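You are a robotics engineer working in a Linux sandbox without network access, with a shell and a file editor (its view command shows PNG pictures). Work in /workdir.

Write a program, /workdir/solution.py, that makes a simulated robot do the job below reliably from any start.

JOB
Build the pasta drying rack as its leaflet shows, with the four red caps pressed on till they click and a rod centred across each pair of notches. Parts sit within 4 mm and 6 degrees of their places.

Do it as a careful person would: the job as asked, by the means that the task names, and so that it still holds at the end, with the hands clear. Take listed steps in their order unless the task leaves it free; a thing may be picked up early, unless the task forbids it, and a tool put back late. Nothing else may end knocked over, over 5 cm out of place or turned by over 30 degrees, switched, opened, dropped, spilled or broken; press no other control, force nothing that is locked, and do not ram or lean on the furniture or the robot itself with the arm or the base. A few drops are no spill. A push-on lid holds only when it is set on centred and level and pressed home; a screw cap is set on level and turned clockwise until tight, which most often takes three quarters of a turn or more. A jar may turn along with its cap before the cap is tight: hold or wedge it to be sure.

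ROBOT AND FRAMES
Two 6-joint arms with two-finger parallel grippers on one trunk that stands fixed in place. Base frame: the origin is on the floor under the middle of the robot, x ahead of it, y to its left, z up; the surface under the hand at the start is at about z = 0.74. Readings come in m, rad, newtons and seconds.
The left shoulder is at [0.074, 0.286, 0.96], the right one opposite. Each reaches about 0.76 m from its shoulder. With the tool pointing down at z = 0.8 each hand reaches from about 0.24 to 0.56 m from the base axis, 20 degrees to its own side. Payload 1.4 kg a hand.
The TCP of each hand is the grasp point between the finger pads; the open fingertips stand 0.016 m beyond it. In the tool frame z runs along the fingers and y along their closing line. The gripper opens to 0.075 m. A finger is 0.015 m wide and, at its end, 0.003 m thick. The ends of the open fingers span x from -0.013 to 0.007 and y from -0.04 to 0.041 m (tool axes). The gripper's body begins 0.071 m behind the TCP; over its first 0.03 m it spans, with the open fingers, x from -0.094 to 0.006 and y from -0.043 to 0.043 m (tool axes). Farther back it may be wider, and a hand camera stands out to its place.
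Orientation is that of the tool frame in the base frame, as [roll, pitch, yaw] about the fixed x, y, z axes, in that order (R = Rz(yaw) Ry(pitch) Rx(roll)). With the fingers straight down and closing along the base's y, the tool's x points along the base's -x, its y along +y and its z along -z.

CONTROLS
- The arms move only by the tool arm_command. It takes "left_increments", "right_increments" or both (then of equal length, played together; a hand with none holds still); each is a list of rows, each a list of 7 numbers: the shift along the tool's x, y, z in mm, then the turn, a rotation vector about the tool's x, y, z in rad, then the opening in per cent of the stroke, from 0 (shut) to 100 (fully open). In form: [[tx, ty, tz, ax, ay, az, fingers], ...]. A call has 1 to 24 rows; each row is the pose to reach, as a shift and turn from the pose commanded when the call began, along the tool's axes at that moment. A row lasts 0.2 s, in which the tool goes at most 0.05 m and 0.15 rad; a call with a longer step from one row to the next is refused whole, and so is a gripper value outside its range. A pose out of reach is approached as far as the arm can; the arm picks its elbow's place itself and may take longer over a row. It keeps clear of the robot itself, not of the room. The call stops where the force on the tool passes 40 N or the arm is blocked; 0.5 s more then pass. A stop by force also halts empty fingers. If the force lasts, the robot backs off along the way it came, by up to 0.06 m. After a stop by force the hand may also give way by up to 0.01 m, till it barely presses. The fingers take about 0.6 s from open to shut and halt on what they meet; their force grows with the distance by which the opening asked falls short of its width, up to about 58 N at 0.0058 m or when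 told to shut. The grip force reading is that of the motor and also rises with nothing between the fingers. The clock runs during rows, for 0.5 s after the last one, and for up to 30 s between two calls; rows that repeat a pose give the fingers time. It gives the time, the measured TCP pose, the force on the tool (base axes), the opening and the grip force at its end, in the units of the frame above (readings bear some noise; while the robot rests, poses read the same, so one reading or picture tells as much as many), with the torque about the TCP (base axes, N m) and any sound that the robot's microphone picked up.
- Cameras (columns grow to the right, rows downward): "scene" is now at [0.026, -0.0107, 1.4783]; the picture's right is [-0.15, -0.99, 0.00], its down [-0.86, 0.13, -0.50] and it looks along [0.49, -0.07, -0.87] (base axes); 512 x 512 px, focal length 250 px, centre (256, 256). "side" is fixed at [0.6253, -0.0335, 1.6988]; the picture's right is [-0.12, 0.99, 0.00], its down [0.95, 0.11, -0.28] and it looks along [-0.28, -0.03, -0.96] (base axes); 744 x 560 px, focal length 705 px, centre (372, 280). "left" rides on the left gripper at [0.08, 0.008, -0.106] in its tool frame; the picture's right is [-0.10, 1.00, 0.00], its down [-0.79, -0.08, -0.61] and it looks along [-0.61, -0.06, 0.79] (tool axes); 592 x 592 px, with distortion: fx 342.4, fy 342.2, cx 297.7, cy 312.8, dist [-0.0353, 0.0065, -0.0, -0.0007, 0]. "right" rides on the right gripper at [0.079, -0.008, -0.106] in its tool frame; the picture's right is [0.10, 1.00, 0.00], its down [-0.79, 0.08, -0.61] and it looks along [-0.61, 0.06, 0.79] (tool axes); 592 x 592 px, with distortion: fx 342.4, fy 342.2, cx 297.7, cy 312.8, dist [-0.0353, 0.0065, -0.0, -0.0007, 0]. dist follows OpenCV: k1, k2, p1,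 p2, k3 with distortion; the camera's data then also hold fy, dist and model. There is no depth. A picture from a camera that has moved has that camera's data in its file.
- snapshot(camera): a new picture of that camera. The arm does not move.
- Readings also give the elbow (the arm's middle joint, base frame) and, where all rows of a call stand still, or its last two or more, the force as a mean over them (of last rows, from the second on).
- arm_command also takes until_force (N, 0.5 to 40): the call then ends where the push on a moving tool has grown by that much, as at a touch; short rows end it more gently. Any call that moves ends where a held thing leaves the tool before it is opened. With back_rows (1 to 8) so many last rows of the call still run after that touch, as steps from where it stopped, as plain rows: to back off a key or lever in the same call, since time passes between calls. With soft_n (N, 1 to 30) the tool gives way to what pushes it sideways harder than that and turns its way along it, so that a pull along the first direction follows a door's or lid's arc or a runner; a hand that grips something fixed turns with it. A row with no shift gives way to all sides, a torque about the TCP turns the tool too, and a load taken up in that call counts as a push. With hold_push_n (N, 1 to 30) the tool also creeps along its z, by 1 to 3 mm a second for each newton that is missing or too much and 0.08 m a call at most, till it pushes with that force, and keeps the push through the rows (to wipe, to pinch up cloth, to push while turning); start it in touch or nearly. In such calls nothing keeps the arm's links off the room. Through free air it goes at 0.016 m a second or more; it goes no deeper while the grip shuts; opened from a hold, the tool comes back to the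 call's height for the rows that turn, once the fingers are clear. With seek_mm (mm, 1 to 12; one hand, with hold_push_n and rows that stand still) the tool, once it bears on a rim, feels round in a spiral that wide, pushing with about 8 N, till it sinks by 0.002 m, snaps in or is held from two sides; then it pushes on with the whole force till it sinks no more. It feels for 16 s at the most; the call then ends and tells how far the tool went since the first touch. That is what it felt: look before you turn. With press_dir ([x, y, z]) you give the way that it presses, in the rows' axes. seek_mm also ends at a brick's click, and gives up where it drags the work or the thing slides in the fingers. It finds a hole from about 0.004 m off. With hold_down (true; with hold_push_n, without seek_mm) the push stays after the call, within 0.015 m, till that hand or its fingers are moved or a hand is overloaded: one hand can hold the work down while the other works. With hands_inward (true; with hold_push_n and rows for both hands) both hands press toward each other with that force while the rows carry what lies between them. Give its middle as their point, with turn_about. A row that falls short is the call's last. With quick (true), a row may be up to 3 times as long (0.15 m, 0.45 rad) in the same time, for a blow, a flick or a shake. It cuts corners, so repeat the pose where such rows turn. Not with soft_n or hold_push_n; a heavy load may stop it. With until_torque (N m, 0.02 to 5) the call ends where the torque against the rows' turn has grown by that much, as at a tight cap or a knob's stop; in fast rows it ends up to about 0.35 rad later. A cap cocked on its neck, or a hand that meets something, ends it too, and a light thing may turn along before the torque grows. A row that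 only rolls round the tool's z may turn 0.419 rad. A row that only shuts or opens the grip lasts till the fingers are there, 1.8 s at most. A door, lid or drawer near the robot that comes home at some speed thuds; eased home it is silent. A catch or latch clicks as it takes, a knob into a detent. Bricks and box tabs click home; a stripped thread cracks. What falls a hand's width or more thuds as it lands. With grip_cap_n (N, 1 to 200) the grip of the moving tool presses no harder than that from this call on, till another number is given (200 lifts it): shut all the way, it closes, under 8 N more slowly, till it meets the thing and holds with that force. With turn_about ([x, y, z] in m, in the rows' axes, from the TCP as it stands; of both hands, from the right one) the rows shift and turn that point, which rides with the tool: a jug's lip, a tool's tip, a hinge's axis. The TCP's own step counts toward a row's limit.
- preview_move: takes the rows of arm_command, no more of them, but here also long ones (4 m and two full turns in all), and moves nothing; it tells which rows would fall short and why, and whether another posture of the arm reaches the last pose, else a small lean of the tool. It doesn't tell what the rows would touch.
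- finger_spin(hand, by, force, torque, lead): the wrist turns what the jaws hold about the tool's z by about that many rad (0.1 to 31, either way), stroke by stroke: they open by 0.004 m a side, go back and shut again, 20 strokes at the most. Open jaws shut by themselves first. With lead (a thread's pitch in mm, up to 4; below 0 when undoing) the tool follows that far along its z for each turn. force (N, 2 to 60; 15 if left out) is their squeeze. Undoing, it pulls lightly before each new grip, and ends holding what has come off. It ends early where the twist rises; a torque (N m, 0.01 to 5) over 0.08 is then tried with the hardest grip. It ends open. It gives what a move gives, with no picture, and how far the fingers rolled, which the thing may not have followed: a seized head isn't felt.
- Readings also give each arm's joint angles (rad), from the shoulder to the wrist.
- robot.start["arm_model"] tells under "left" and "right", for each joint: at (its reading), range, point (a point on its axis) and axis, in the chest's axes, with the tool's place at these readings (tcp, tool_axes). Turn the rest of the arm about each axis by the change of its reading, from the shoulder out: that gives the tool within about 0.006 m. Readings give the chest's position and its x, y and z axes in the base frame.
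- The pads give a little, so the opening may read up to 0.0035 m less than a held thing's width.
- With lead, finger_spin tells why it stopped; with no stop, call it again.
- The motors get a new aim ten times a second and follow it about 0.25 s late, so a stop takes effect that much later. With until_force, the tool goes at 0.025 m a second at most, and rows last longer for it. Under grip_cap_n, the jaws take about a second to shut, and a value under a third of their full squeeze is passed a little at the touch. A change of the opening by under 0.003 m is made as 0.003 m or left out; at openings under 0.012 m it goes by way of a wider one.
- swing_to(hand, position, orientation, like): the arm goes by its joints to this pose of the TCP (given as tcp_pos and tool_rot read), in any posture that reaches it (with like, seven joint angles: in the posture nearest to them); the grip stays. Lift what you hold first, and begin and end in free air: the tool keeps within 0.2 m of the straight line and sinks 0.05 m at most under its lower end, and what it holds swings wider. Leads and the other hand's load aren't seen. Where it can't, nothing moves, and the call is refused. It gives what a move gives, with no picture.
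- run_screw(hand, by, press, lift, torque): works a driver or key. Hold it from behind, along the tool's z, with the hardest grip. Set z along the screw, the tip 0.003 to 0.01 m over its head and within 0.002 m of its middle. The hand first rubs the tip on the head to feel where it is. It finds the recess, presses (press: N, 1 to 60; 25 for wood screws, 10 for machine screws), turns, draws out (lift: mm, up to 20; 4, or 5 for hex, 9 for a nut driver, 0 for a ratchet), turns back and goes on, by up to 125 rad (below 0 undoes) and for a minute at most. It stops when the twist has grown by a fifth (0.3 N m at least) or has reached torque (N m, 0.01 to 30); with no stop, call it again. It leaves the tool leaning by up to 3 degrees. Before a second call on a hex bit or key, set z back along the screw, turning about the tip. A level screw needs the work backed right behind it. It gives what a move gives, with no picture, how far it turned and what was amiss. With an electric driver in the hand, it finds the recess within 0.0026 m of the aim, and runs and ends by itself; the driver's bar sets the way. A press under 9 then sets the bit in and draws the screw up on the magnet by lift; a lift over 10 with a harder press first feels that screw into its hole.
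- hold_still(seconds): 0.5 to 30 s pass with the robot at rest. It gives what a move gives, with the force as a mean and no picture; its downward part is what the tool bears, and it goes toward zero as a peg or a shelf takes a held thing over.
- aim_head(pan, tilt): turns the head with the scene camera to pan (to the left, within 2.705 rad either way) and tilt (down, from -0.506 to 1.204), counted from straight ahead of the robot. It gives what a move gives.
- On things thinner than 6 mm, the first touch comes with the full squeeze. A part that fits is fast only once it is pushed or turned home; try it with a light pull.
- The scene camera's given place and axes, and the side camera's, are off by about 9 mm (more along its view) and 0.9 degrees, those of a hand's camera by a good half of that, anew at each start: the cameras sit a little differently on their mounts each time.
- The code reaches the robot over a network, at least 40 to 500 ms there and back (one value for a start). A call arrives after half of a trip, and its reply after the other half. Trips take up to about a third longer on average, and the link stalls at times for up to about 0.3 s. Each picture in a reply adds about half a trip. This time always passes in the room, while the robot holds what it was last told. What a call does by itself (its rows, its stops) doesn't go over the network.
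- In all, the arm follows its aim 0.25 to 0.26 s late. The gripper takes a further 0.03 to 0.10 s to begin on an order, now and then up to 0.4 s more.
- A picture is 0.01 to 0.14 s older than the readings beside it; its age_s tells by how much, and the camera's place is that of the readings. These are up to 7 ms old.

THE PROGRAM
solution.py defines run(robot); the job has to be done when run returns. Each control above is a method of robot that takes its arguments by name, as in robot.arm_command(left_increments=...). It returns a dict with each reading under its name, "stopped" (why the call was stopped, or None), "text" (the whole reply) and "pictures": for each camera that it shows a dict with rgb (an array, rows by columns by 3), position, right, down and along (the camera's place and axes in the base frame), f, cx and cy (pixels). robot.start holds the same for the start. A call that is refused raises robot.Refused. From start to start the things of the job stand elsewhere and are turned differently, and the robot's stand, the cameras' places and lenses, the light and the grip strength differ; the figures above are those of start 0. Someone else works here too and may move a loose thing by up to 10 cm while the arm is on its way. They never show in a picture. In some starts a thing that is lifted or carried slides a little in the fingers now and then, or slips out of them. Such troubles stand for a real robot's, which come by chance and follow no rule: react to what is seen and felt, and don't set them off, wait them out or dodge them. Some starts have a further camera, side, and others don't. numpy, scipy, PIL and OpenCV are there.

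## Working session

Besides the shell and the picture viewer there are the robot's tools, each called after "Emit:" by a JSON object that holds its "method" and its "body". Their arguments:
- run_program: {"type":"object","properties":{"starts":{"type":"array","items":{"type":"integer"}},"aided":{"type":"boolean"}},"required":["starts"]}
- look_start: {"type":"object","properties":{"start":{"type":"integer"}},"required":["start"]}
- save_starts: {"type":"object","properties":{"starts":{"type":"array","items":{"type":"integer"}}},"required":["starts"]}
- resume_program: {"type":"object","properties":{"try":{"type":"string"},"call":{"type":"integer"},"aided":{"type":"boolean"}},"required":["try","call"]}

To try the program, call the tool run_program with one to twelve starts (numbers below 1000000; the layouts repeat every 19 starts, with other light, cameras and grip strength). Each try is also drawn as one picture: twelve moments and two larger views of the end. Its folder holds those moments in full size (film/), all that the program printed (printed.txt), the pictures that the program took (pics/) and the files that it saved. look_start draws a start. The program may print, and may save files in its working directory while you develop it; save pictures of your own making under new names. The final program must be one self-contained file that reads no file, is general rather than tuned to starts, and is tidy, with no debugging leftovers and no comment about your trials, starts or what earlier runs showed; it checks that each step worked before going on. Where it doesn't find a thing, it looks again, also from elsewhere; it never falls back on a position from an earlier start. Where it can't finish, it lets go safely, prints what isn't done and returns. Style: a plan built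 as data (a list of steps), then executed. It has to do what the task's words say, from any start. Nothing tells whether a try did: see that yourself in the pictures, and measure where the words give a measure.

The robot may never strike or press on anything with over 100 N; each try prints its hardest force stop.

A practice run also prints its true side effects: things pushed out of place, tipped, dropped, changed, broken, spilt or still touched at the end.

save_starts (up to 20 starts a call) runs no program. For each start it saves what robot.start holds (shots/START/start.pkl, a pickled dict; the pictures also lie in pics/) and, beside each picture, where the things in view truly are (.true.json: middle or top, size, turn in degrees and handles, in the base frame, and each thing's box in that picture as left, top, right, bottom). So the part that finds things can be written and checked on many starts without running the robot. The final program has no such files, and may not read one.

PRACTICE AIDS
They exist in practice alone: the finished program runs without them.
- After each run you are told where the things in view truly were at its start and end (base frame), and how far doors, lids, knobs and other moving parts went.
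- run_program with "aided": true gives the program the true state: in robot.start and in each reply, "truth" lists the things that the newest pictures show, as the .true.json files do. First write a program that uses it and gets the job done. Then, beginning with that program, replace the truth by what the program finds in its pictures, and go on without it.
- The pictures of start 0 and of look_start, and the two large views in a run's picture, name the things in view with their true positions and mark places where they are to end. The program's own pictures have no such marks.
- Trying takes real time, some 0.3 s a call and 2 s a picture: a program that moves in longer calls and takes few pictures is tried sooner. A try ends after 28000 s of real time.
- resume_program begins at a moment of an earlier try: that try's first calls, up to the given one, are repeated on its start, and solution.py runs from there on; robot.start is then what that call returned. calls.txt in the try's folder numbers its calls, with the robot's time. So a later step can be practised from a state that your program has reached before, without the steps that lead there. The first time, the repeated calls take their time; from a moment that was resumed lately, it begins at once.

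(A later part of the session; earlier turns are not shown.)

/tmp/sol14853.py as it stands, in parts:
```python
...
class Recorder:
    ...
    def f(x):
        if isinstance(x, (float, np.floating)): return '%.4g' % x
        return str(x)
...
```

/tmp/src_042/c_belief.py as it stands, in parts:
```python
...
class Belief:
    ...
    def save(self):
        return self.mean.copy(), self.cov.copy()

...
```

Emit:
{"method": "run_program", "body": {"starts": [130,131,132,133,134,135,136,137,138,139,140,141], "aided": false}}

```text
start 130: the program ran to its end; ended at 1059 s after 674 calls; force stops 0; side effects: none; picture: runs/042_start130/film.png
truly, at the start (base frame, m): rack base middle [0.473, -0.136, 0.754], turned -89.0 degrees; rack post middle [0.386, -0.354, 0.848], turned -91.0 degrees; rack post middle [0.438, -0.355, 0.848], turned -91.0 degrees; rack post middle [0.49, -0.356, 0.848], turned -91.0 degrees; rack post middle [0.542, -0.357, 0.848], turned -91.0 degrees; notched rail middle [0.36, -0.115, 0.751], turned -95.0 degrees; notched rail middle [0.273, -0.131, 0.751], turned -101.0 degrees; drying rod middle [0.369, 0.186, 0.758], turned -79.0 degrees; drying rod middle [0.374, 0.16, 0.758], turned -79.0 degrees; drying rod middle [0.38, 0.133, 0.758], turned -79.0 degrees; drying rod middle [0.385, 0.107, 0.758], turned -79.0 degrees; drying rod middle [0.39, 0.08, 0.758], turned -79.0 degrees; drying rod middle [0.395, 0.054, 0.758], turned -79.0 degrees; post cap middle [0.302, -0.39, 0.75], turned 176.0 degrees; post cap middle [0.61, -0.207, 0.75], turned 100.0 degrees; post cap middle [0.366, -0.271, 0.75], turned 163.0 degrees
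truly, at the end (base frame, m): rack base middle [0.473, -0.136, 0.754], turned -89.0 degrees; rack post middle [0.524, -0.026, 0.849], turned -49.0 degrees; rack post middle [0.526, -0.245, 0.849], turned -69.0 degrees; rack post middle [0.42, -0.027, 0.849], turned -38.0 degrees; rack post middle [0.423, -0.247, 0.849], turned -71.0 degrees; notched rail middle [0.526, -0.136, 0.929], turned -90.0 degrees; notched rail middle [0.421, -0.137, 0.929], turned -90.0 degrees; drying rod middle [0.473, -0.054, 0.935], turned -90.0 degrees; drying rod middle [0.473, -0.087, 0.935], turned -89.0 degrees; drying rod middle [0.473, -0.12, 0.935], turned -89.0 degrees; drying rod middle [0.474, -0.153, 0.935], turned -89.0 degrees; drying rod middle [0.473, -0.185, 0.935], turned -89.0 degrees; drying rod middle [0.474, -0.219, 0.935], turned -89.0 degrees; post cap middle [0.524, -0.026, 0.951], turned 157.0 degrees; post cap middle [0.526, -0.245, 0.951], turned -28.0 degrees; post cap middle [0.423, -0.247, 0.951], turned 13.0 degrees

start 131: the program ran to its end; ended at 1111 s after 678 calls; force stops 0; side effects: none; picture: runs/042_start131/film.png
truly, at the start (base frame, m): rack base middle [0.489, -0.068, 0.754], turned -88.0 degrees; rack post middle [0.371, -0.262, 0.848], turned -90.0 degrees; rack post middle [0.423, -0.261, 0.848], turned -90.0 degrees; rack post middle [0.475, -0.261, 0.848], turned -90.0 degrees; rack post middle [0.527, -0.261, 0.848], turned -90.0 degrees; notched rail middle [0.355, -0.051, 0.751], turned -85.0 degrees; notched rail middle [0.285, -0.024, 0.751], turned -86.0 degrees; drying rod middle [0.445, 0.242, 0.758], turned -91.0 degrees; drying rod middle [0.444, 0.215, 0.758], turned -91.0 degrees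; drying rod middle [0.444, 0.188, 0.758], turned -91.0 degrees; drying rod middle [0.443, 0.161, 0.758], turned -91.0 degrees; drying rod middle [0.442, 0.134, 0.758], turned -91.0 degrees; drying rod middle [0.442, 0.107, 0.758], turned -91.0 degrees; post cap middle [0.389, -0.346, 0.75], turned 66.0 degrees; post cap middle [0.626, -0.215, 0.75], turned -39.0 degrees; post cap middle [0.664, -0.297, 0.75], turned 6.0 degrees
truly, at the end (base frame, m): rack base middle [0.489, -0.068, 0.754], turned -88.0 degrees; rack post middle [0.537, 0.044, 0.85], turned -66.0 degrees; rack post middle [0.545, -0.176, 0.849], turned -87.0 degrees; rack post middle [0.433, 0.04, 0.85], turned -56.0 degrees; rack post middle [0.44, -0.18, 0.849], turned -76.0 degrees; notched rail middle [0.541, -0.066, 0.929], turned -88.0 degrees; notched rail middle [0.437, -0.07, 0.929], turned -88.0 degrees; drying rod middle [0.486, 0.014, 0.935], turned -88.0 degrees; drying rod middle [0.486, -0.018, 0.935], turned -88.0 degrees; drying rod middle [0.489, -0.052, 0.935], turned -88.0 degrees; drying rod middle [0.491, -0.084, 0.935], turned -88.0 degrees; drying rod middle [0.49, -0.118, 0.935], turned -88.0 degrees; drying rod middle [0.491, -0.151, 0.935], turned -88.0 degrees; post cap middle [0.545, -0.176, 0.951], turned 88.0 degrees; post cap middle [0.433, 0.04, 0.951], turned -35.0 degrees; post cap middle [0.44, -0.18, 0.951], turned 19.0 degrees

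start 132: the program ran to its end; ended at 1524 s after 807 calls; force stops 0; side effects: none; picture: runs/042_start132/film.png
truly, at the start (base frame, m): rack base middle [0.506, -0.077, 0.754], turned -90.0 degrees; rack post middle [0.367, -0.255, 0.848], turned -93.0 degrees; rack post middle [0.419, -0.257, 0.848], turned -93.0 degrees; rack post middle [0.471, -0.26, 0.848], turned -93.0 degrees; rack post middle [0.523, -0.262, 0.848], turned -93.0 degrees; notched rail middle [0.367, -0.081, 0.751], turned -87.0 degrees; notched rail middle [0.279, -0.084, 0.751], turned -86.0 degrees; drying rod middle [0.516, 0.228, 0.758], turned -100.0 degrees; drying rod middle [0.511, 0.201, 0.758], turned -100.0 degrees; drying rod middle [0.507, 0.174, 0.758], turned -100.0 degrees; drying rod middle [0.502, 0.148, 0.758], turned -100.0 degrees; drying rod middle [0.497, 0.121, 0.758], turned -100.0 degrees; drying rod middle [0.493, 0.095, 0.758], turned -100.0 degrees; post cap middle [0.237, -0.313, 0.75], turned 158.0 degrees; post cap middle [0.32, -0.341, 0.75], turned 125.0 degrees; post cap middle [0.602, -0.119, 0.75], turned 89.0 degrees
truly, at the end (base frame, m): rack base middle [0.505, -0.077, 0.754], turned -90.0 degrees; rack post middle [0.558, 0.032, 0.849], turned -75.0 degrees; rack post middle [0.557, -0.188, 0.849], turned -93.0 degrees; rack post middle [0.454, 0.033, 0.849], turned -60.0 degrees; rack post middle [0.453, -0.187, 0.849], turned -79.0 degrees; notched rail middle [0.557, -0.078, 0.929], turned -91.0 degrees; notched rail middle [0.454, -0.077, 0.929], turned -90.0 degrees; drying rod middle [0.505, 0.006, 0.935], turned -91.0 degrees; drying rod middle [0.505, -0.028, 0.935], turned -91.0 degrees; drying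 rod middle [0.505, -0.094, 0.935], turned -90.0 degrees; drying rod middle [0.506, -0.06, 0.935], turned -91.0 degrees; drying rod middle [0.504, -0.16, 0.935], turned -91.0 degrees; drying rod middle [0.506, -0.127, 0.935], turned -91.0 degrees; post cap middle [0.453, -0.187, 0.951], turned -103.0 degrees; post cap middle [0.454, 0.033, 0.951], turned 124.0 degrees; post cap middle [0.557, -0.188, 0.951], turned 110.0 degrees

start 133: the program ran to its end; ended at 1243 s after 659 calls; force stops 0; side effects: none; picture: runs/042_start133/film.png
truly, at the start (base frame, m): rack base middle [0.454, -0.064, 0.754], turned -90.0 degrees; rack post middle [0.373, -0.328, 0.848], turned -80.0 degrees; rack post middle [0.424, -0.318, 0.848], turned -80.0 degrees; rack post middle [0.475, -0.309, 0.848], turned -80.0 degrees; rack post middle [0.526, -0.299, 0.848], turned -80.0 degrees; notched rail middle [0.352, -0.084, 0.751], turned -91.0 degrees; notched rail middle [0.258, -0.04, 0.751], turned -77.0 degrees; drying rod middle [0.418, 0.234, 0.758], turned -95.0 degrees; drying rod middle [0.416, 0.207, 0.758], turned -95.0 degrees; drying rod middle [0.413, 0.18, 0.758], turned -95.0 degrees; drying rod middle [0.411, 0.153, 0.758], turned -95.0 degrees; drying rod middle [0.409, 0.126, 0.758], turned -95.0 degrees; drying rod middle [0.406, 0.099, 0.758], turned -95.0 degrees; post cap middle [0.233, -0.236, 0.75], turned 161.0 degrees; post cap middle [0.282, -0.227, 0.75], turned 61.0 degrees; post cap middle [0.249, -0.303, 0.75], turned 89.0 degrees
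truly, at the end (base frame, m): rack base middle [0.454, -0.064, 0.754], turned -90.0 degrees; rack post middle [0.505, 0.046, 0.85], turned -30.0 degrees; rack post middle [0.507, -0.174, 0.85], turned -71.0 degrees; rack post middle [0.401, 0.046, 0.849], turned -39.0 degrees; rack post middle [0.403, -0.174, 0.849], turned -60.0 degrees; notched rail middle [0.507, -0.064, 0.929], turned -90.0 degrees; notched rail middle [0.402, -0.064, 0.929], turned -90.0 degrees; drying rod middle [0.453, -0.015, 0.935], turned -90.0 degrees; drying rod middle [0.454, -0.048, 0.935], turned -90.0 degrees; drying rod middle [0.454, -0.081, 0.935], turned -90.0 degrees; drying rod middle [0.455, -0.114, 0.935], turned -90.0 degrees; drying rod middle [0.455, -0.147, 0.935], turned -90.0 degrees; drying rod middle [0.453, 0.019, 0.935], turned -90.0 degrees; post cap middle [0.401, 0.046, 0.951], turned -158.0 degrees; post cap middle [0.506, 0.046, 0.951], turned 102.0 degrees; post cap middle [0.507, -0.174, 0.951], turned 178.0 degrees
fit the rod 1: the rod does not sit right

start 134: the program ran to its end; ended at 1378 s after 687 calls; force stops 0; side effects: none; picture: runs/042_start134/film.png
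truly, at the start (base frame, m): rack base middle [0.503, -0.074, 0.754], turned -93.0 degrees; rack post middle [0.398, -0.263, 0.848], turned -98.0 degrees; rack post middle [0.449, -0.27, 0.848], turned -98.0 degrees; rack post middle [0.501, -0.277, 0.848], turned -98.0 degrees; rack post middle [0.552, -0.285, 0.848], turned -98.0 degrees; notched rail middle [0.364, -0.095, 0.751], turned -87.0 degrees; notched rail middle [0.3, -0.078, 0.751], turned -93.0 degrees; drying rod middle [0.339, 0.228, 0.758], turned -84.0 degrees; drying rod middle [0.342, 0.201, 0.758], turned -84.0 degrees; drying rod middle [0.345, 0.175, 0.758], turned -84.0 degrees; drying rod middle [0.347, 0.148, 0.758], turned -84.0 degrees; drying rod middle [0.35, 0.121, 0.758], turned -84.0 degrees; drying rod middle [0.353, 0.094, 0.758], turned -84.0 degrees; post cap middle [0.655, -0.306, 0.75], turned 180.0 degrees; post cap middle [0.277, -0.255, 0.75], turned -63.0 degrees; post cap middle [0.308, -0.31, 0.75], turned -79.0 degrees
truly, at the end (base frame, m): rack base middle [0.503, -0.074, 0.754], turned -93.0 degrees; rack post middle [0.56, 0.034, 0.849], turned -70.0 degrees; rack post middle [0.549, -0.186, 0.849], turned -91.0 degrees; rack post middle [0.456, 0.038, 0.849], turned -71.0 degrees; rack post middle [0.446, -0.181, 0.849], turned -83.0 degrees; notched rail middle [0.555, -0.076, 0.929], turned -93.0 degrees; notched rail middle [0.451, -0.071, 0.929], turned -93.0 degrees; drying rod middle [0.507, 0.008, 0.935], turned -93.0 degrees; drying rod middle [0.506, -0.025, 0.935], turned -93.0 degrees; drying rod middle [0.504, -0.058, 0.935], turned -93.0 degrees; drying rod middle [0.502, -0.09, 0.935], turned -93.0 degrees; drying rod middle [0.5, -0.124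, 0.935], turned -93.0 degrees; drying rod middle [0.499, -0.157, 0.935], turned -93.0 degrees; post cap middle [0.446, -0.181, 0.951], turned -151.0 degrees; post cap middle [0.56, 0.034, 0.951], turned -28.0 degrees; post cap middle [0.456, 0.038, 0.951], turned 24.0 degrees

start 135: the program ran to its end; ended at 1216 s after 644 calls; force stops 0; side effects: none; picture: runs/042_start135/film.png
truly, at the start (base frame, m): rack base middle [0.466, -0.072, 0.754], turned -90.0 degrees; rack post middle [0.437, -0.259, 0.848], turned -84.0 degrees; rack post middle [0.488, -0.254, 0.848], turned -84.0 degrees; rack post middle [0.54, -0.248, 0.848], turned -84.0 degrees; rack post middle [0.592, -0.243, 0.848], turned -84.0 degrees; notched rail middle [0.352, -0.069, 0.751], turned -94.0 degrees; notched rail middle [0.268, 0.017, 0.751], turned 74.0 degrees; drying rod middle [0.464, 0.227, 0.758], turned -92.0 degrees; drying rod middle [0.463, 0.2, 0.758], turned -92.0 degrees; drying rod middle [0.463, 0.173, 0.758], turned -92.0 degrees; drying rod middle [0.462, 0.146, 0.758], turned -92.0 degrees; drying rod middle [0.461, 0.119, 0.758], turned -92.0 degrees; drying rod middle [0.46, 0.092, 0.758], turned -92.0 degrees; post cap middle [0.266, -0.285, 0.75], turned 94.0 degrees; post cap middle [0.632, -0.187, 0.75], turned 74.0 degrees; post cap middle [0.376, -0.292, 0.75], turned 168.0 degrees
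truly, at the end (base frame, m): rack base middle [0.465, -0.072, 0.754], turned -90.0 degrees; rack post middle [0.518, 0.038, 0.849], turned -56.0 degrees; rack post middle [0.517, -0.182, 0.849], turned -88.0 degrees; rack post middle [0.414, 0.038, 0.849], turned -47.0 degrees; rack post middle [0.413, -0.182, 0.849], turned -78.0 degrees; notched rail middle [0.518, -0.072, 0.929], turned -90.0 degrees; notched rail middle [0.414, -0.072, 0.929], turned 90.0 degrees; drying rod middle [0.466, -0.023, 0.935], turned -90.0 degrees; drying rod middle [0.465, -0.055, 0.935], turned -90.0 degrees; drying rod middle [0.465, -0.089, 0.935], turned -90.0 degrees; drying rod middle [0.467, -0.121, 0.935], turned -90.0 degrees; drying rod middle [0.466, -0.155, 0.935], turned -90.0 degrees; drying rod middle [0.466, 0.011, 0.935], turned -90.0 degrees; post cap middle [0.414, 0.038, 0.951], turned 72.0 degrees; post cap middle [0.413, -0.182, 0.951], turned 40.0 degrees; post cap middle [0.517, -0.182, 0.951], turned -174.0 degrees
fit the far rail: the rail is not where it was

start 136: the program ran to its end; ended at 1146 s after 749 calls; force stops 0; side effects: none; picture: runs/042_start136/film.png
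truly, at the start (base frame, m): rack base middle [0.474, -0.029, 0.754], turned -101.0 degrees; rack post middle [0.402, -0.215, 0.848], turned -92.0 degrees; rack post middle [0.453, -0.217, 0.848], turned -92.0 degrees; rack post middle [0.505, -0.219, 0.848], turned -92.0 degrees; rack post middle [0.557, -0.221, 0.848], turned -92.0 degrees; notched rail middle [0.337, -0.03, 0.751], turned -91.0 degrees; notched rail middle [0.272, -0.068, 0.751], turned -86.0 degrees; drying rod middle [0.485, 0.284, 0.758], turned -89.0 degrees; drying rod middle [0.485, 0.257, 0.758], turned -89.0 degrees; drying rod middle [0.485, 0.23, 0.758], turned -89.0 degrees; drying rod middle [0.485, 0.203, 0.758], turned -89.0 degrees; drying rod middle [0.486, 0.176, 0.758], turned -89.0 degrees; drying rod middle [0.486, 0.149, 0.758], turned -89.0 degrees; post cap middle [0.323, -0.218, 0.75], turned -2.0 degrees; post cap middle [0.405, -0.304, 0.75], turned 142.0 degrees; post cap middle [0.603, -0.131, 0.75], turned 162.0 degrees
truly, at the end (base frame, m): rack base middle [0.474, -0.029, 0.754], turned -101.0 degrees; rack post middle [0.546, 0.069, 0.849], turned -64.0 degrees; rack post middle [0.505, -0.147, 0.849], turned -95.0 degrees; rack post middle [0.444, 0.088, 0.849], turned -54.0 degrees; rack post middle [0.403, -0.128, 0.849], turned -74.0 degrees; notched rail middle [0.526, -0.039, 0.929], turned -101.0 degrees; notched rail middle [0.424, -0.019, 0.929], turned -101.0 degrees; drying rod middle [0.472, -0.046, 0.935], turned -101.0 degrees; drying rod middle [0.466, -0.078, 0.935], turned -101.0 degrees; drying rod middle [0.478, -0.013, 0.935], turned -101.0 degrees; drying rod middle [0.46, -0.11, 0.935], turned -101.0 degrees; drying rod middle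 [0.484, 0.02, 0.935], turned -101.0 degrees; drying rod middle [0.491, 0.052, 0.935], turned -101.0 degrees; post cap middle [0.546, 0.069, 0.951], turned 46.0 degrees; post cap middle [0.444, 0.088, 0.951], turned 138.0 degrees; post cap middle [0.403, -0.128, 0.951], turned 120.0 degrees
fit the far right cap: the cap is not where it was

start 137: the program ran to its end; ended at 990 s after 653 calls; force stops 0; side effects: none; picture: runs/042_start137/film.png
truly, at the start (base frame, m): rack base middle [0.458, -0.073, 0.754], turned -91.0 degrees; rack post middle [0.388, -0.288, 0.848], turned -87.0 degrees; rack post middle [0.44, -0.286, 0.848], turned -87.0 degrees; rack post middle [0.492, -0.283, 0.848], turned -87.0 degrees; rack post middle [0.544, -0.28, 0.848], turned -87.0 degrees; notched rail middle [0.348, -0.081, 0.751], turned -89.0 degrees; notched rail middle [0.245, -0.03, 0.751], turned -94.0 degrees; drying rod middle [0.48, 0.227, 0.758], turned -83.0 degrees; drying rod middle [0.483, 0.2, 0.758], turned -83.0 degrees; drying rod middle [0.487, 0.173, 0.758], turned -83.0 degrees; drying rod middle [0.49, 0.146, 0.758], turned -83.0 degrees; drying rod middle [0.493, 0.119, 0.758], turned -83.0 degrees; drying rod middle [0.496, 0.093, 0.758], turned -83.0 degrees; post cap middle [0.314, -0.272, 0.75], turned -163.0 degrees; post cap middle [0.237, -0.231, 0.75], turned -109.0 degrees; post cap middle [0.601, -0.312, 0.75], turned 142.0 degrees
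truly, at the end (base frame, m): rack base middle [0.459, -0.073, 0.754], turned -91.0 degrees; rack post middle [0.512, 0.037, 0.849], turned -48.0 degrees; rack post middle [0.509, -0.183, 0.849], turned -67.0 degrees; rack post middle [0.408, 0.038, 0.849], turned -58.0 degrees; rack post middle [0.405, -0.182, 0.849], turned -68.0 degrees; notched rail middle [0.51, -0.074, 0.929], turned -91.0 degrees; notched rail middle [0.406, -0.072, 0.929], turned -91.0 degrees; drying rod middle [0.458, -0.023, 0.935], turned -91.0 degrees; drying rod middle [0.459, -0.057, 0.935], turned -91.0 degrees; drying rod middle [0.458, -0.09, 0.935], turned -91.0 degrees; drying rod middle [0.456, -0.123, 0.935], turned -91.0 degrees; drying rod middle [0.457, -0.155, 0.935], turned -91.0 degrees; drying rod middle [0.46, 0.01, 0.935], turned -91.0 degrees; post cap middle [0.509, -0.183, 0.951], turned 165.0 degrees; post cap middle [0.512, 0.037, 0.951], turned -48.0 degrees; post cap middle [0.408, 0.038, 0.951], turned -169.0 degrees

start 138: the program ran to its end; ended at 1308 s after 758 calls; force stops 0; side effects: none; picture: runs/042_start138/film.png
truly, at the start (base frame, m): rack base middle [0.472, -0.034, 0.754], turned -95.0 degrees; rack post middle [0.374, -0.21, 0.848], turned -94.0 degrees; rack post middle [0.426, -0.214, 0.848], turned -94.0 degrees; rack post middle [0.478, -0.218, 0.848], turned -94.0 degrees; rack post middle [0.53, -0.222, 0.848], turned -94.0 degrees; notched rail middle [0.343, -0.018, 0.751], turned -92.0 degrees; notched rail middle [0.279, 0.026, 0.751], turned -96.0 degrees; drying rod middle [0.458, 0.283, 0.758], turned -90.0 degrees; drying rod middle [0.458, 0.256, 0.758], turned -90.0 degrees; drying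 rod middle [0.458, 0.229, 0.758], turned -90.0 degrees; drying rod middle [0.458, 0.202, 0.758], turned -90.0 degrees; drying rod middle [0.458, 0.175, 0.758], turned -90.0 degrees; drying rod middle [0.458, 0.148, 0.758], turned -90.0 degrees; post cap middle [0.242, -0.251, 0.75], turned -93.0 degrees; post cap middle [0.458, -0.276, 0.75], turned 176.0 degrees; post cap middle [0.536, -0.298, 0.75], turned -6.0 degrees
truly, at the end (base frame, m): rack base middle [0.472, -0.035, 0.754], turned -95.0 degrees; rack post middle [0.534, 0.07, 0.849], turned -70.0 degrees; rack post middle [0.514, -0.149, 0.849], turned -78.0 degrees; rack post middle [0.43, 0.079, 0.849], turned -61.0 degrees; rack post middle [0.411, -0.14, 0.849], turned -84.0 degrees; notched rail middle [0.524, -0.04, 0.929], turned -95.0 degrees; notched rail middle [0.42, -0.03, 0.929], turned -95.0 degrees; drying rod middle [0.472, -0.051, 0.935], turned -95.0 degrees; drying rod middle [0.473, -0.019, 0.935], turned -96.0 degrees; drying rod middle [0.466, -0.118, 0.935], turned -95.0 degrees; drying rod middle [0.467, -0.085, 0.935], turned -95.0 degrees; drying rod middle [0.476, 0.014, 0.935], turned -95.0 degrees; drying rod middle [0.481, 0.048, 0.935], turned -96.0 degrees; post cap middle [0.43, 0.08, 0.951], turned -35.0 degrees; post cap middle [0.514, -0.149, 0.951], turned 175.0 degrees; post cap middle [0.411, -0.14, 0.951], turned 32.0 degrees

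start 139: the program ran to its end; ended at 1291 s after 783 calls; force stops 0; side effects: none; picture: runs/042_start139/film.png
truly, at the start (base frame, m): rack base middle [0.469, -0.091, 0.754], turned -91.0 degrees; rack post middle [0.393, -0.269, 0.848], turned -90.0 degrees; rack post middle [0.445, -0.269, 0.848], turned -90.0 degrees; rack post middle [0.497, -0.269, 0.848], turned -90.0 degrees; rack post middle [0.549, -0.27, 0.848], turned -90.0 degrees; notched rail middle [0.358, -0.086, 0.751], turned -95.0 degrees; notched rail middle [0.284, -0.082, 0.751], turned -93.0 degrees; drying rod middle [0.43, 0.225, 0.758], turned -102.0 degrees; drying rod middle [0.424, 0.199, 0.758], turned -102.0 degrees; drying rod middle [0.418, 0.172, 0.758], turned -102.0 degrees; drying rod middle [0.413, 0.146, 0.758], turned -102.0 degrees; drying rod middle [0.407, 0.12, 0.758], turned -102.0 degrees; drying rod middle [0.401, 0.093, 0.758], turned -102.0 degrees; post cap middle [0.4, -0.335, 0.75], turned -117.0 degrees; post cap middle [0.597, -0.351, 0.75], turned 26.0 degrees; post cap middle [0.608, -0.309, 0.75], turned 174.0 degrees
truly, at the end (base frame, m): rack base middle [0.469, -0.091, 0.754], turned -91.0 degrees; rack post middle [0.523, 0.018, 0.849], turned -62.0 degrees; rack post middle [0.52, -0.202, 0.849], turned -70.0 degrees; rack post middle [0.418, 0.019, 0.849], turned -51.0 degrees; rack post middle [0.417, -0.201, 0.849], turned -83.0 degrees; notched rail middle [0.522, -0.092, 0.929], turned -91.0 degrees; notched rail middle [0.418, -0.091, 0.929], turned -90.0 degrees; drying rod middle [0.47, -0.041, 0.935], turned -90.0 degrees; drying rod middle [0.471, -0.009, 0.935], turned -91.0 degrees; drying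 rod middle [0.47, -0.075, 0.935], turned -91.0 degrees; drying rod middle [0.47, -0.107, 0.935], turned -91.0 degrees; drying rod middle [0.468, -0.174, 0.935], turned -90.0 degrees; drying rod middle [0.47, -0.141, 0.935], turned -90.0 degrees; post cap middle [0.52, -0.202, 0.951], turned -98.0 degrees; post cap middle [0.418, 0.019, 0.951], turned 77.0 degrees; post cap middle [0.417, -0.201, 0.951], turned -136.0 degrees

start 140: the program ran to its end; ended at 1078 s after 672 calls; force stops 0; side effects: none; picture: runs/042_start140/film.png
truly, at the start (base frame, m): rack base middle [0.406, -0.087, 0.754], turned -89.0 degrees; rack post middle [0.275, -0.28, 0.848], turned -84.0 degrees; rack post middle [0.327, -0.274, 0.848], turned -84.0 degrees; rack post middle [0.379, -0.269, 0.848], turned -84.0 degrees; rack post middle [0.431, -0.263, 0.848], turned -84.0 degrees; notched rail middle [0.293, -0.054, 0.751], turned -88.0 degrees; notched rail middle [0.23, 0.005, 0.751], turned -92.0 degrees; drying rod middle [0.414, 0.219, 0.758], turned -85.0 degrees; drying rod middle [0.416, 0.192, 0.758], turned -85.0 degrees; drying rod middle [0.419, 0.165, 0.758], turned -85.0 degrees; drying rod middle [0.421, 0.139, 0.758], turned -85.0 degrees; drying rod middle [0.424, 0.112, 0.758], turned -85.0 degrees; drying rod middle [0.427, 0.085, 0.758], turned -85.0 degrees; post cap middle [0.534, -0.227, 0.75], turned 89.0 degrees; post cap middle [0.633, -0.308, 0.75], turned -131.0 degrees; post cap middle [0.489, -0.29, 0.75], turned -19.0 degrees
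truly, at the end (base frame, m): rack base middle [0.406, -0.087, 0.754], turned -89.0 degrees; rack post middle [0.456, 0.024, 0.849], turned -63.0 degrees; rack post middle [0.461, -0.195, 0.849], turned -73.0 degrees; rack post middle [0.352, 0.022, 0.849], turned -52.0 degrees; rack post middle [0.357, -0.198, 0.849], turned -72.0 degrees; notched rail middle [0.458, -0.085, 0.929], turned -89.0 degrees; notched rail middle [0.355, -0.088, 0.929], turned -89.0 degrees; drying rod middle [0.405, -0.038, 0.935], turned -89.0 degrees; drying rod middle [0.405, -0.07, 0.935], turned -88.0 degrees; drying rod middle [0.407, -0.104, 0.935], turned -89.0 degrees; drying rod middle [0.409, -0.136, 0.935], turned -89.0 degrees; drying rod middle [0.408, -0.17, 0.935], turned -89.0 degrees; drying rod middle [0.404, -0.004, 0.935], turned -89.0 degrees; post cap middle [0.352, 0.022, 0.951], turned 100.0 degrees; post cap middle [0.357, -0.198, 0.951], turned -110.0 degrees; post cap middle [0.461, -0.195, 0.951], turned 30.0 degrees
bring the rails within reach: the rail is not where it was

start 141: the program ran to its end; ended at 1092 s after 637 calls; force stops 0; side effects: none; picture: runs/042_start141/film.png
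truly, at the start (base frame, m): rack base middle [0.507, -0.14, 0.754], turned -87.0 degrees; rack post middle [0.432, -0.315, 0.848], turned -90.0 degrees; rack post middle [0.484, -0.315, 0.848], turned -90.0 degrees; rack post middle [0.536, -0.315, 0.848], turned -90.0 degrees; rack post middle [0.588, -0.315, 0.848], turned -90.0 degrees; notched rail middle [0.405, -0.13, 0.751], turned -90.0 degrees; notched rail middle [0.332, -0.081, 0.751], turned -101.0 degrees; drying rod middle [0.489, 0.176, 0.758], turned -79.0 degrees; drying rod middle [0.495, 0.15, 0.758], turned -79.0 degrees; drying rod middle [0.5, 0.123, 0.758], turned -79.0 degrees; drying rod middle [0.505, 0.097, 0.758], turned -79.0 degrees; drying rod middle [0.51, 0.07, 0.758], turned -79.0 degrees; drying rod middle [0.516, 0.044, 0.758], turned -79.0 degrees; post cap middle [0.332, -0.33, 0.75], turned 142.0 degrees; post cap middle [0.379, -0.302, 0.75], turned 4.0 degrees; post cap middle [0.589, -0.382, 0.75], turned 50.0 degrees
truly, at the end (base frame, m): rack base middle [0.507, -0.14, 0.754], turned -87.0 degrees; rack post middle [0.553, -0.027, 0.849], turned -56.0 degrees; rack post middle [0.565, -0.247, 0.849], turned -96.0 degrees; rack post middle [0.449, -0.033, 0.849], turned -56.0 degrees; rack post middle [0.461, -0.253, 0.849], turned -76.0 degrees; notched rail middle [0.559, -0.137, 0.929], turned -87.0 degrees; notched rail middle [0.455, -0.143, 0.929], turned -87.0 degrees; drying rod middle [0.505, -0.058, 0.935], turned -87.0 degrees; drying rod middle [0.504, -0.091, 0.935], turned -87.0 degrees; drying rod middle [0.508, -0.157, 0.935], turned -87.0 degrees; drying rod middle [0.51, -0.189, 0.935], turned -87.0 degrees; drying rod middle [0.512, -0.222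, 0.935], turned -87.0 degrees; drying rod middle [0.506, -0.123, 0.935], turned -87.0 degrees; post cap middle [0.449, -0.033, 0.951], turned 156.0 degrees; post cap middle [0.565, -0.247, 0.951], turned -3.0 degrees; post cap middle [0.553, -0.027, 0.951], turned 74.0 degrees
```

```bash
cd /workdir; ls runs/042_start130 runs/042_start130/film; head -c 1200 runs/042_start130/calls.txt; echo; grep -ic "click\|snap " runs/042_start130/calls.txt; cat runs/042_start133/printed.txt; cat tmp/fin.py | head -40
```

```text
runs/042_start130:
calls.txt
film
film.png
pics
printed.txt
solution.py

runs/042_start130/film:
00_0s.png
01_45s.png
02_100s.png
03_143s.png
04_202s.png
05_252s.png
06_350s.png
07_433s.png
08_594s.png
09_828s.png
10_919s.png
11_1059s.png
1 0.9 s swing_to
2 1.9 s swing_to
3 6.3 s arm_command
4 7.6 s arm_command
5 7.7 s snapshot
6 9.0 s arm_command
7 9.1 s snapshot
8 12.4 s arm_command
9 12.5 s snapshot
10 15.2 s arm_command
11 15.3 s snapshot
12 19.6 s arm_command
13 19.7 s snapshot
14 22.2 s arm_command
15 22.3 s snapshot
16 24.4 s arm_command
17 24.4 s snapshot
18 26.3 s arm_command
19 26.4 s snapshot
20 30.3 s arm_command
21 30.4 s snapshot
22 37.8 s arm_command
23 41.4 s arm_command
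24 41.4 s snapshot
25 44.5 s arm_command
26 44.6 s snapshot
27 47.1 s arm_command
28 47.2 s snapshot
29 49.6 s arm_command
30 49.7 s snapshot
31 51.4 s arm_command
32 51.5 s snapshot
33 53.9 s arm_command
34 54.0 s snapshot
35 56.6 s arm_command
36 56.7 s snapshot
37 60.5 s arm_command
38 60.5 s snapshot
39 62.8 s arm_command
40 62.9 s snapshot
41 65.5 s arm_command
42 65.6 s snapshot
43 100.0 s arm_command
44 101.9 s arm_command
45 104.3 s arm_command
46 107.1 s arm_command
47 107.2 s snapshot
48 109.1 s arm_command
49 109.2 s snapshot
50 110.3 s arm_command
51 110.4 s snapshot
52 111.6 s arm_command
53 111.7 s snapshot
54 112.8 s arm_command
55 112.9 s snapshot
56 114.0 s arm_command
57 115.2 s arm_command
58 115.3 s snapshot
59 11
0
fit the rod 1: the rod does not sit right
"""fin.py RUN... : the last true places of the rack's parts, in the base's axes (aided runs)"""
import sys,pickle,glob,numpy as np
for pat in sys.argv[1:]:
  for d in sorted(glob.glob('/workdir/runs/%s*'%pat)):
    L=pickle.load(open(d+'/log.pkl','rb')); T=[r['truth'] for n,a,r in L if r.get('truth')]
    if not T: continue
    T=T[-1]; b=[t for t in T if t['name']=='rack base']
    if not b: print(d,'no base'); continue
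    b=b[0]; y=np.radians((b['yaw']+180)%180-90); R=np.array([[np.cos(y),np.sin(y)],[-np.sin(y),np.cos(y)]])
    print(d.split('/')[-1],*['%s%s'%(t['name'].split()[1],np.r_[R@(np.array(t['centre'][:2])-b['centre'][:2])*1000,t['centre'][2]*1000].round().astype(int).tolist()) for t in T if t is not b])
```

View /workdir/runs/042_start133/film.png

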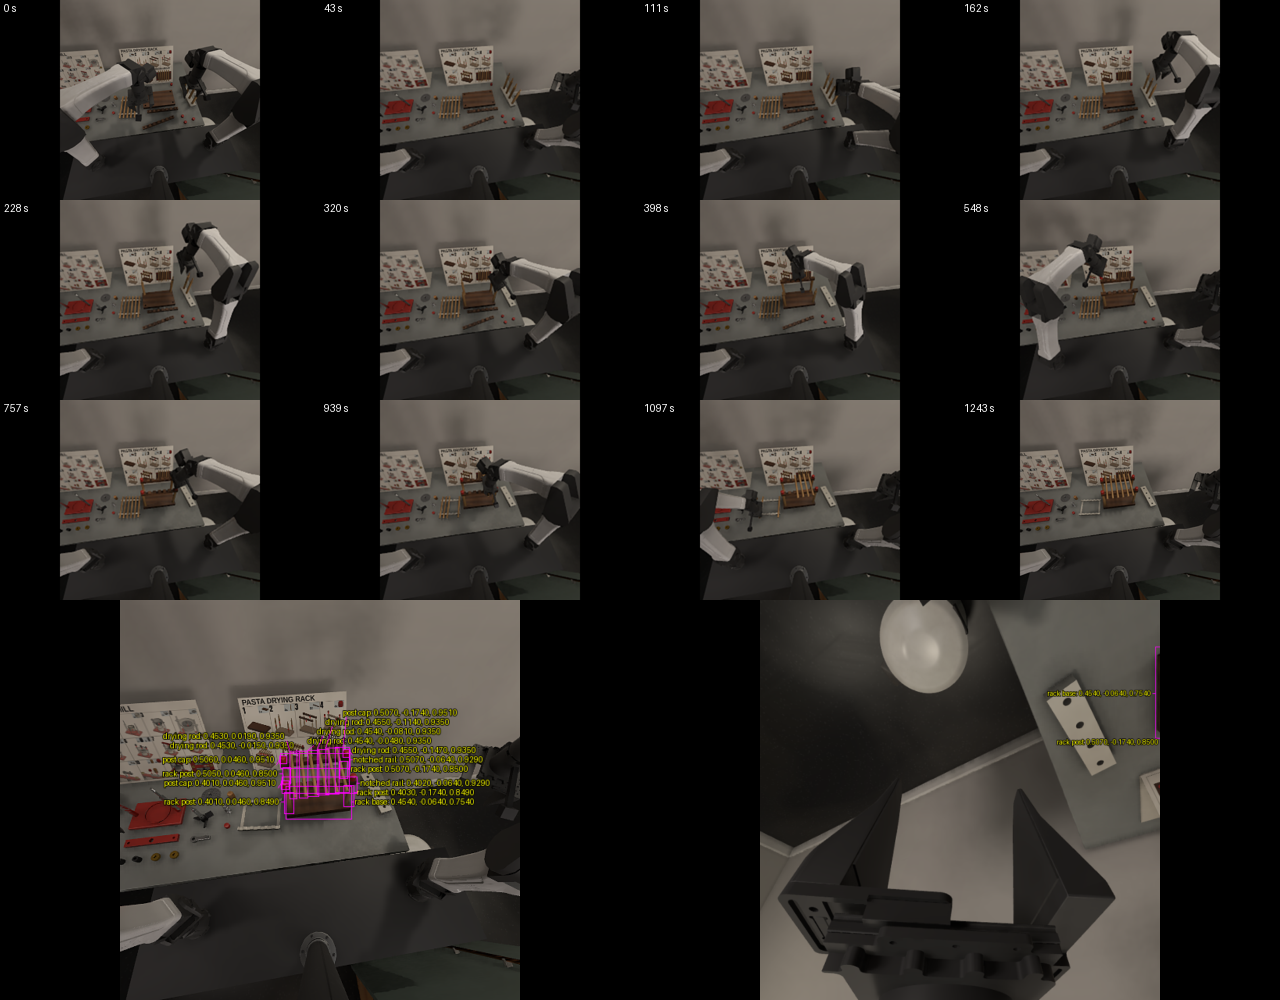

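```bash
cd /workdir; ls runs/042_start130/pics | tail -8; python3 - <<'E'
import glob
from PIL import Image, ImageDraw
for half,starts in enumerate((range(130,136),range(136,142))):
    M=Image.new('RGB',(1776,1184))
    for k,s in enumerate(starts):
        fs=sorted(glob.glob(f'runs/042_start{s}/pics/*_right.png'),key=lambda f:int(f.split('/')[-1].split('_')[0]))
        im=Image.open(fs[-1]).convert('RGB'); ImageDraw.Draw(im).text((5,5),f'{s} {fs[-1].split("/")[-1]}',fill='yellow')
        M.paste(im,(592*(k%3),592*(k//3)))
    M.save(f'tmp/end{half}.png')
E
```

```text
717_left.json
717_left.png
719_left.json
719_left.png
723_right.json
723_right.png
725_right.json
725_right.png
```

View /workdir/tmp/end0.png

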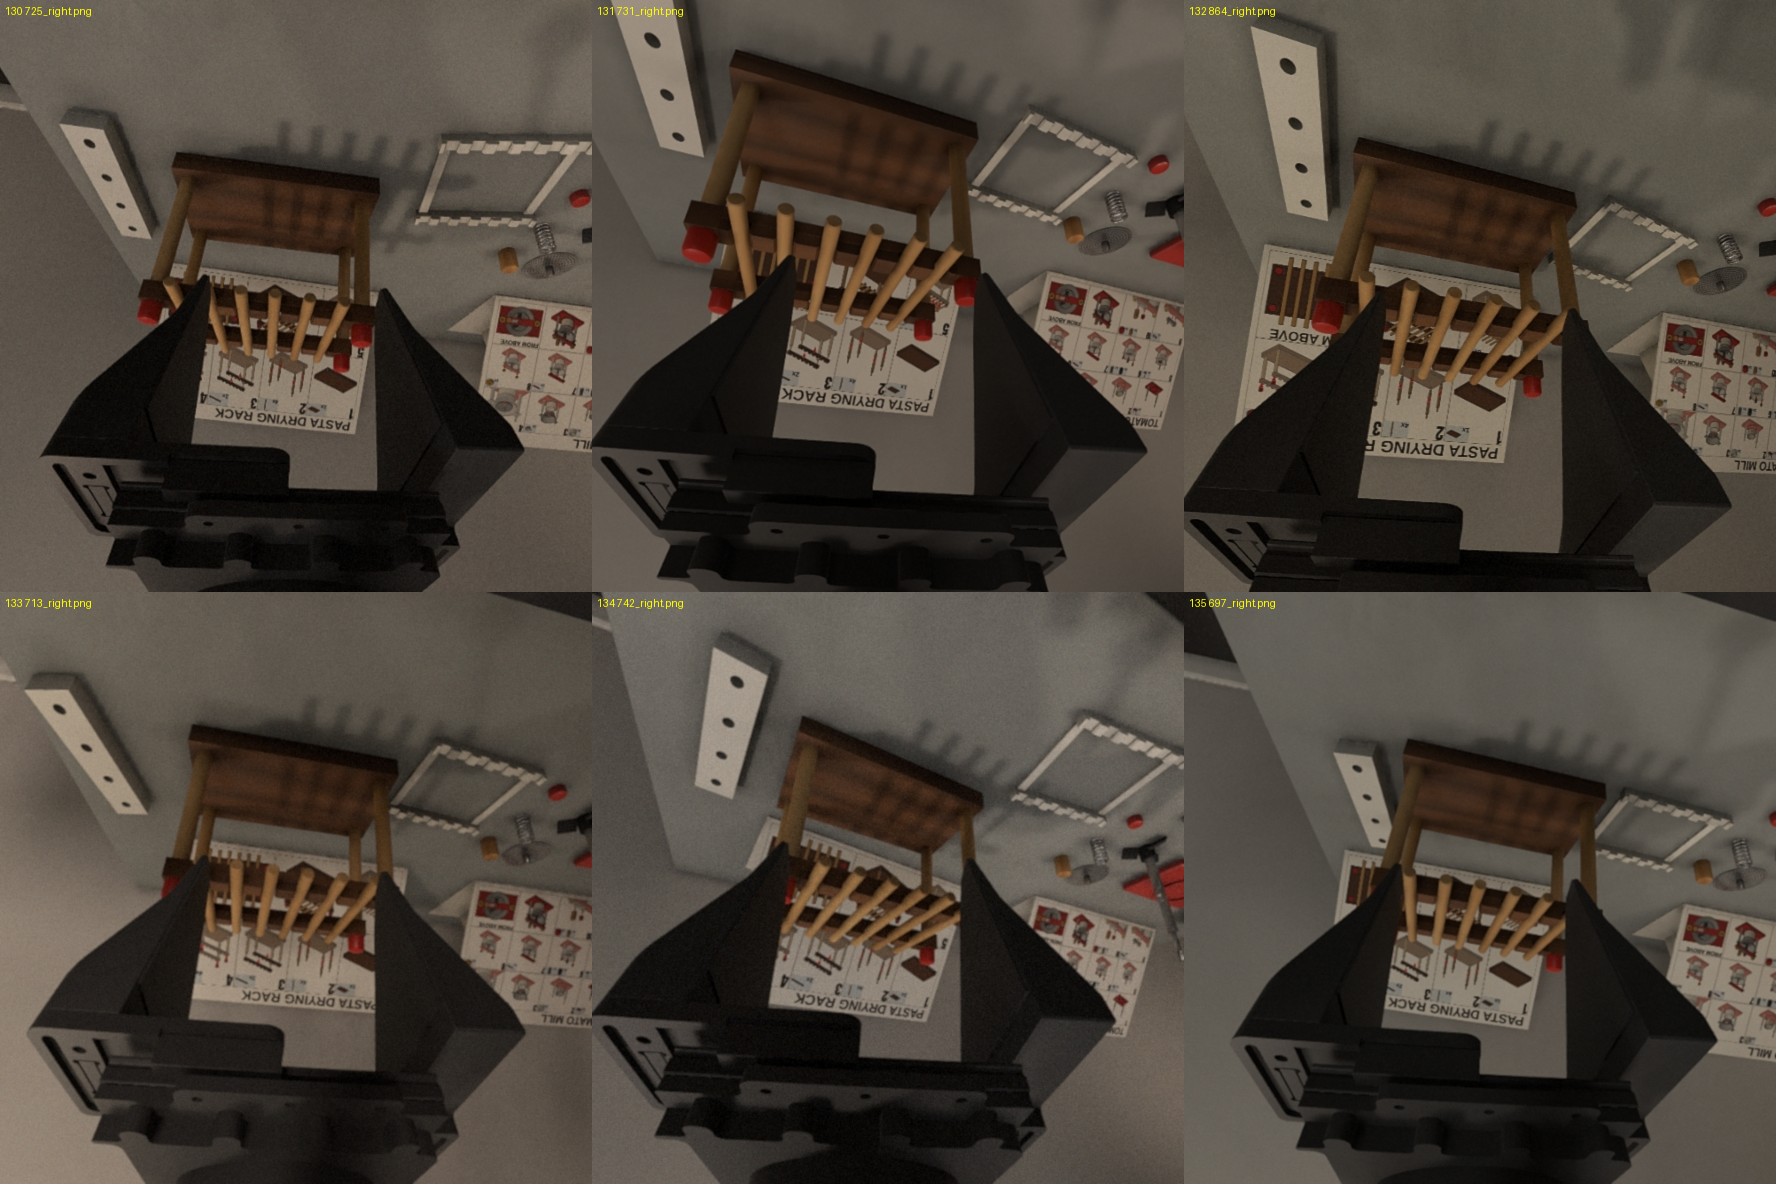

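View /workdir/tmp/end1.png

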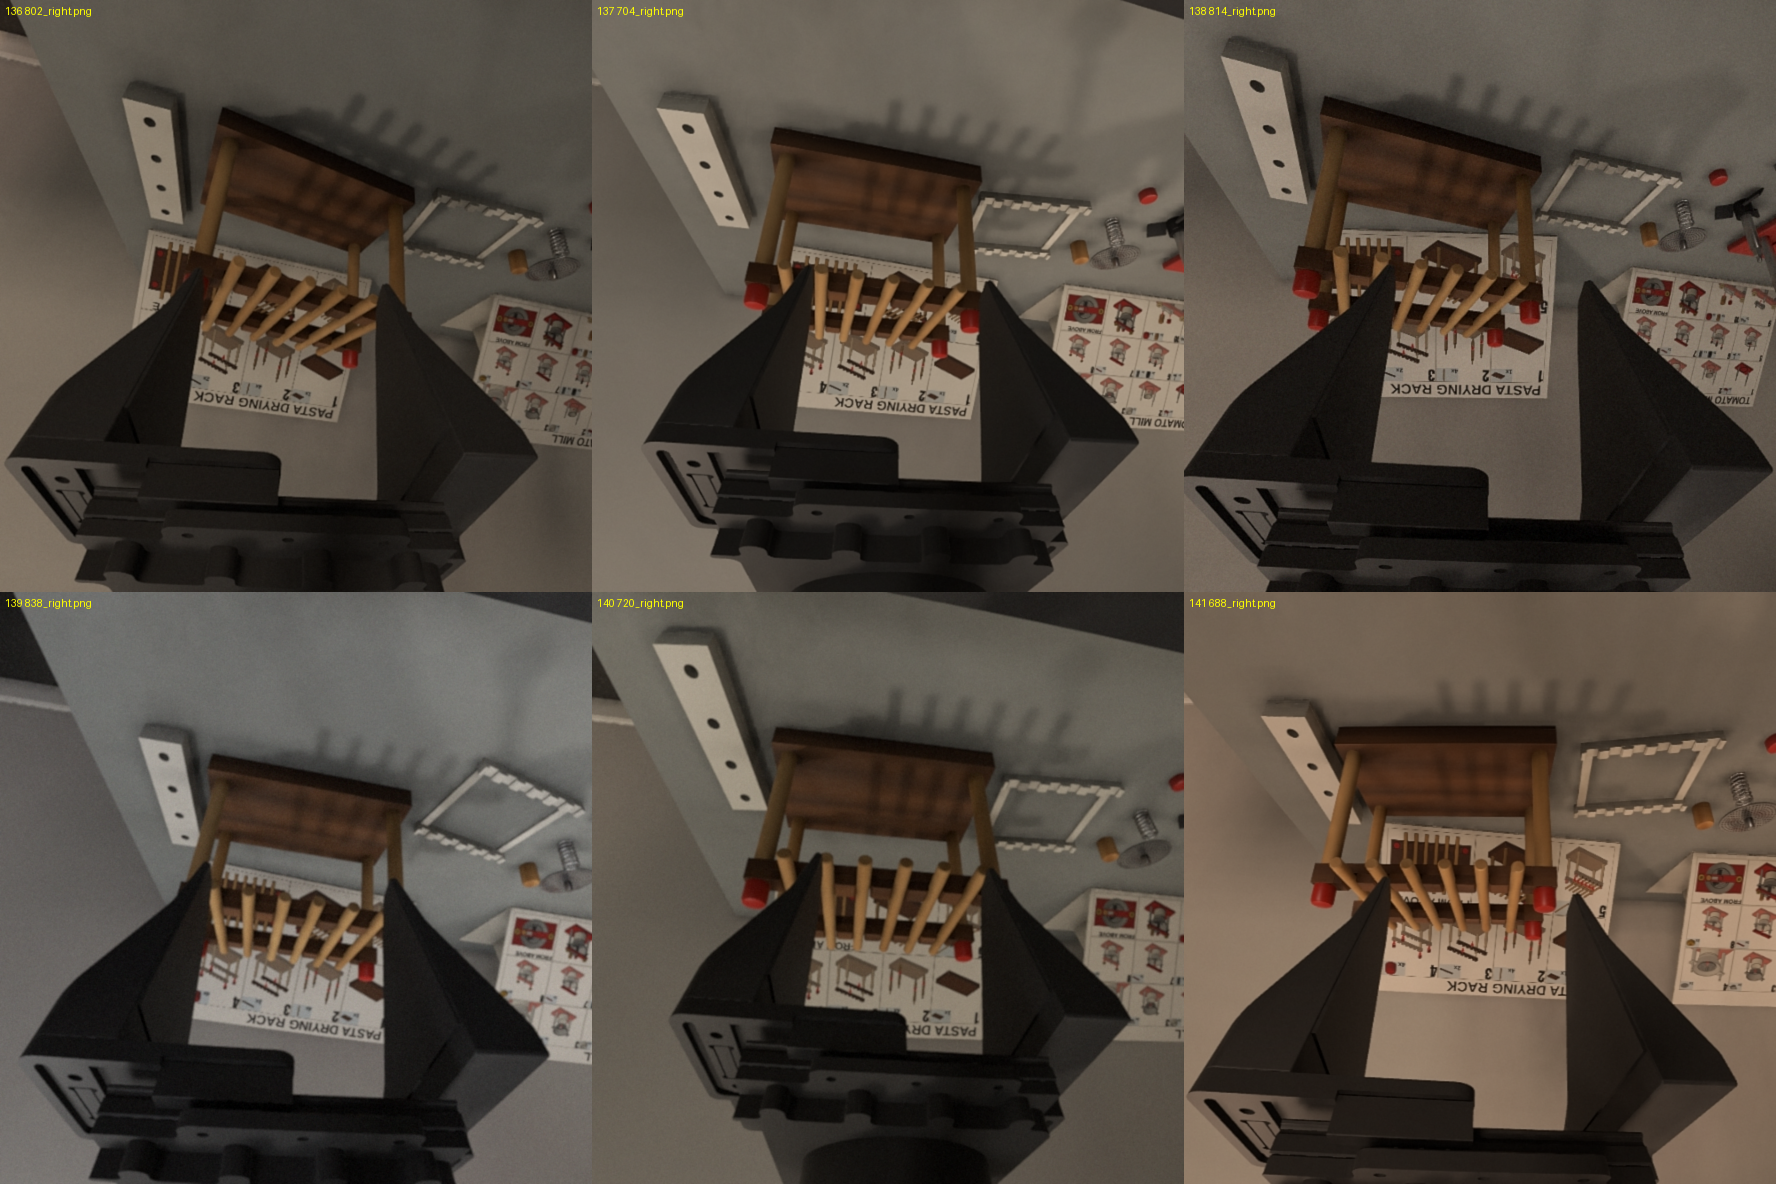

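```bash
cd /workdir; python3 - <<'E'
import glob, numpy as np
from PIL import Image, ImageDraw
M=Image.new('RGB',(1800,1350))
for k,s in enumerate(range(130,142)):
    f=sorted(glob.glob(f'runs/042_start{s}/film/*.png'))[-1]
    im=Image.open(f).convert('RGB'); a=np.array(im).astype(float)
    w=(a[...,0]>1.25*a[...,1])&(a[...,1]>1.35*a[...,2])&(a[...,0]>70)
    ys,xs=np.nonzero(w); cx,cy=np.median(xs),np.median(ys)
    c=im.crop((int(cx-75),int(cy-65),int(cx+75),int(cy+85))).resize((450,450),Image.LANCZOS).point(lambda v:min(255,v*1.5))
    ImageDraw.Draw(c).text((5,5),f'{s} {im.size}',fill='yellow'); M.paste(c,(450*(k%4),450*(k//4)))
M.save('tmp/end2.png')
E
```

```text
(no output)
```

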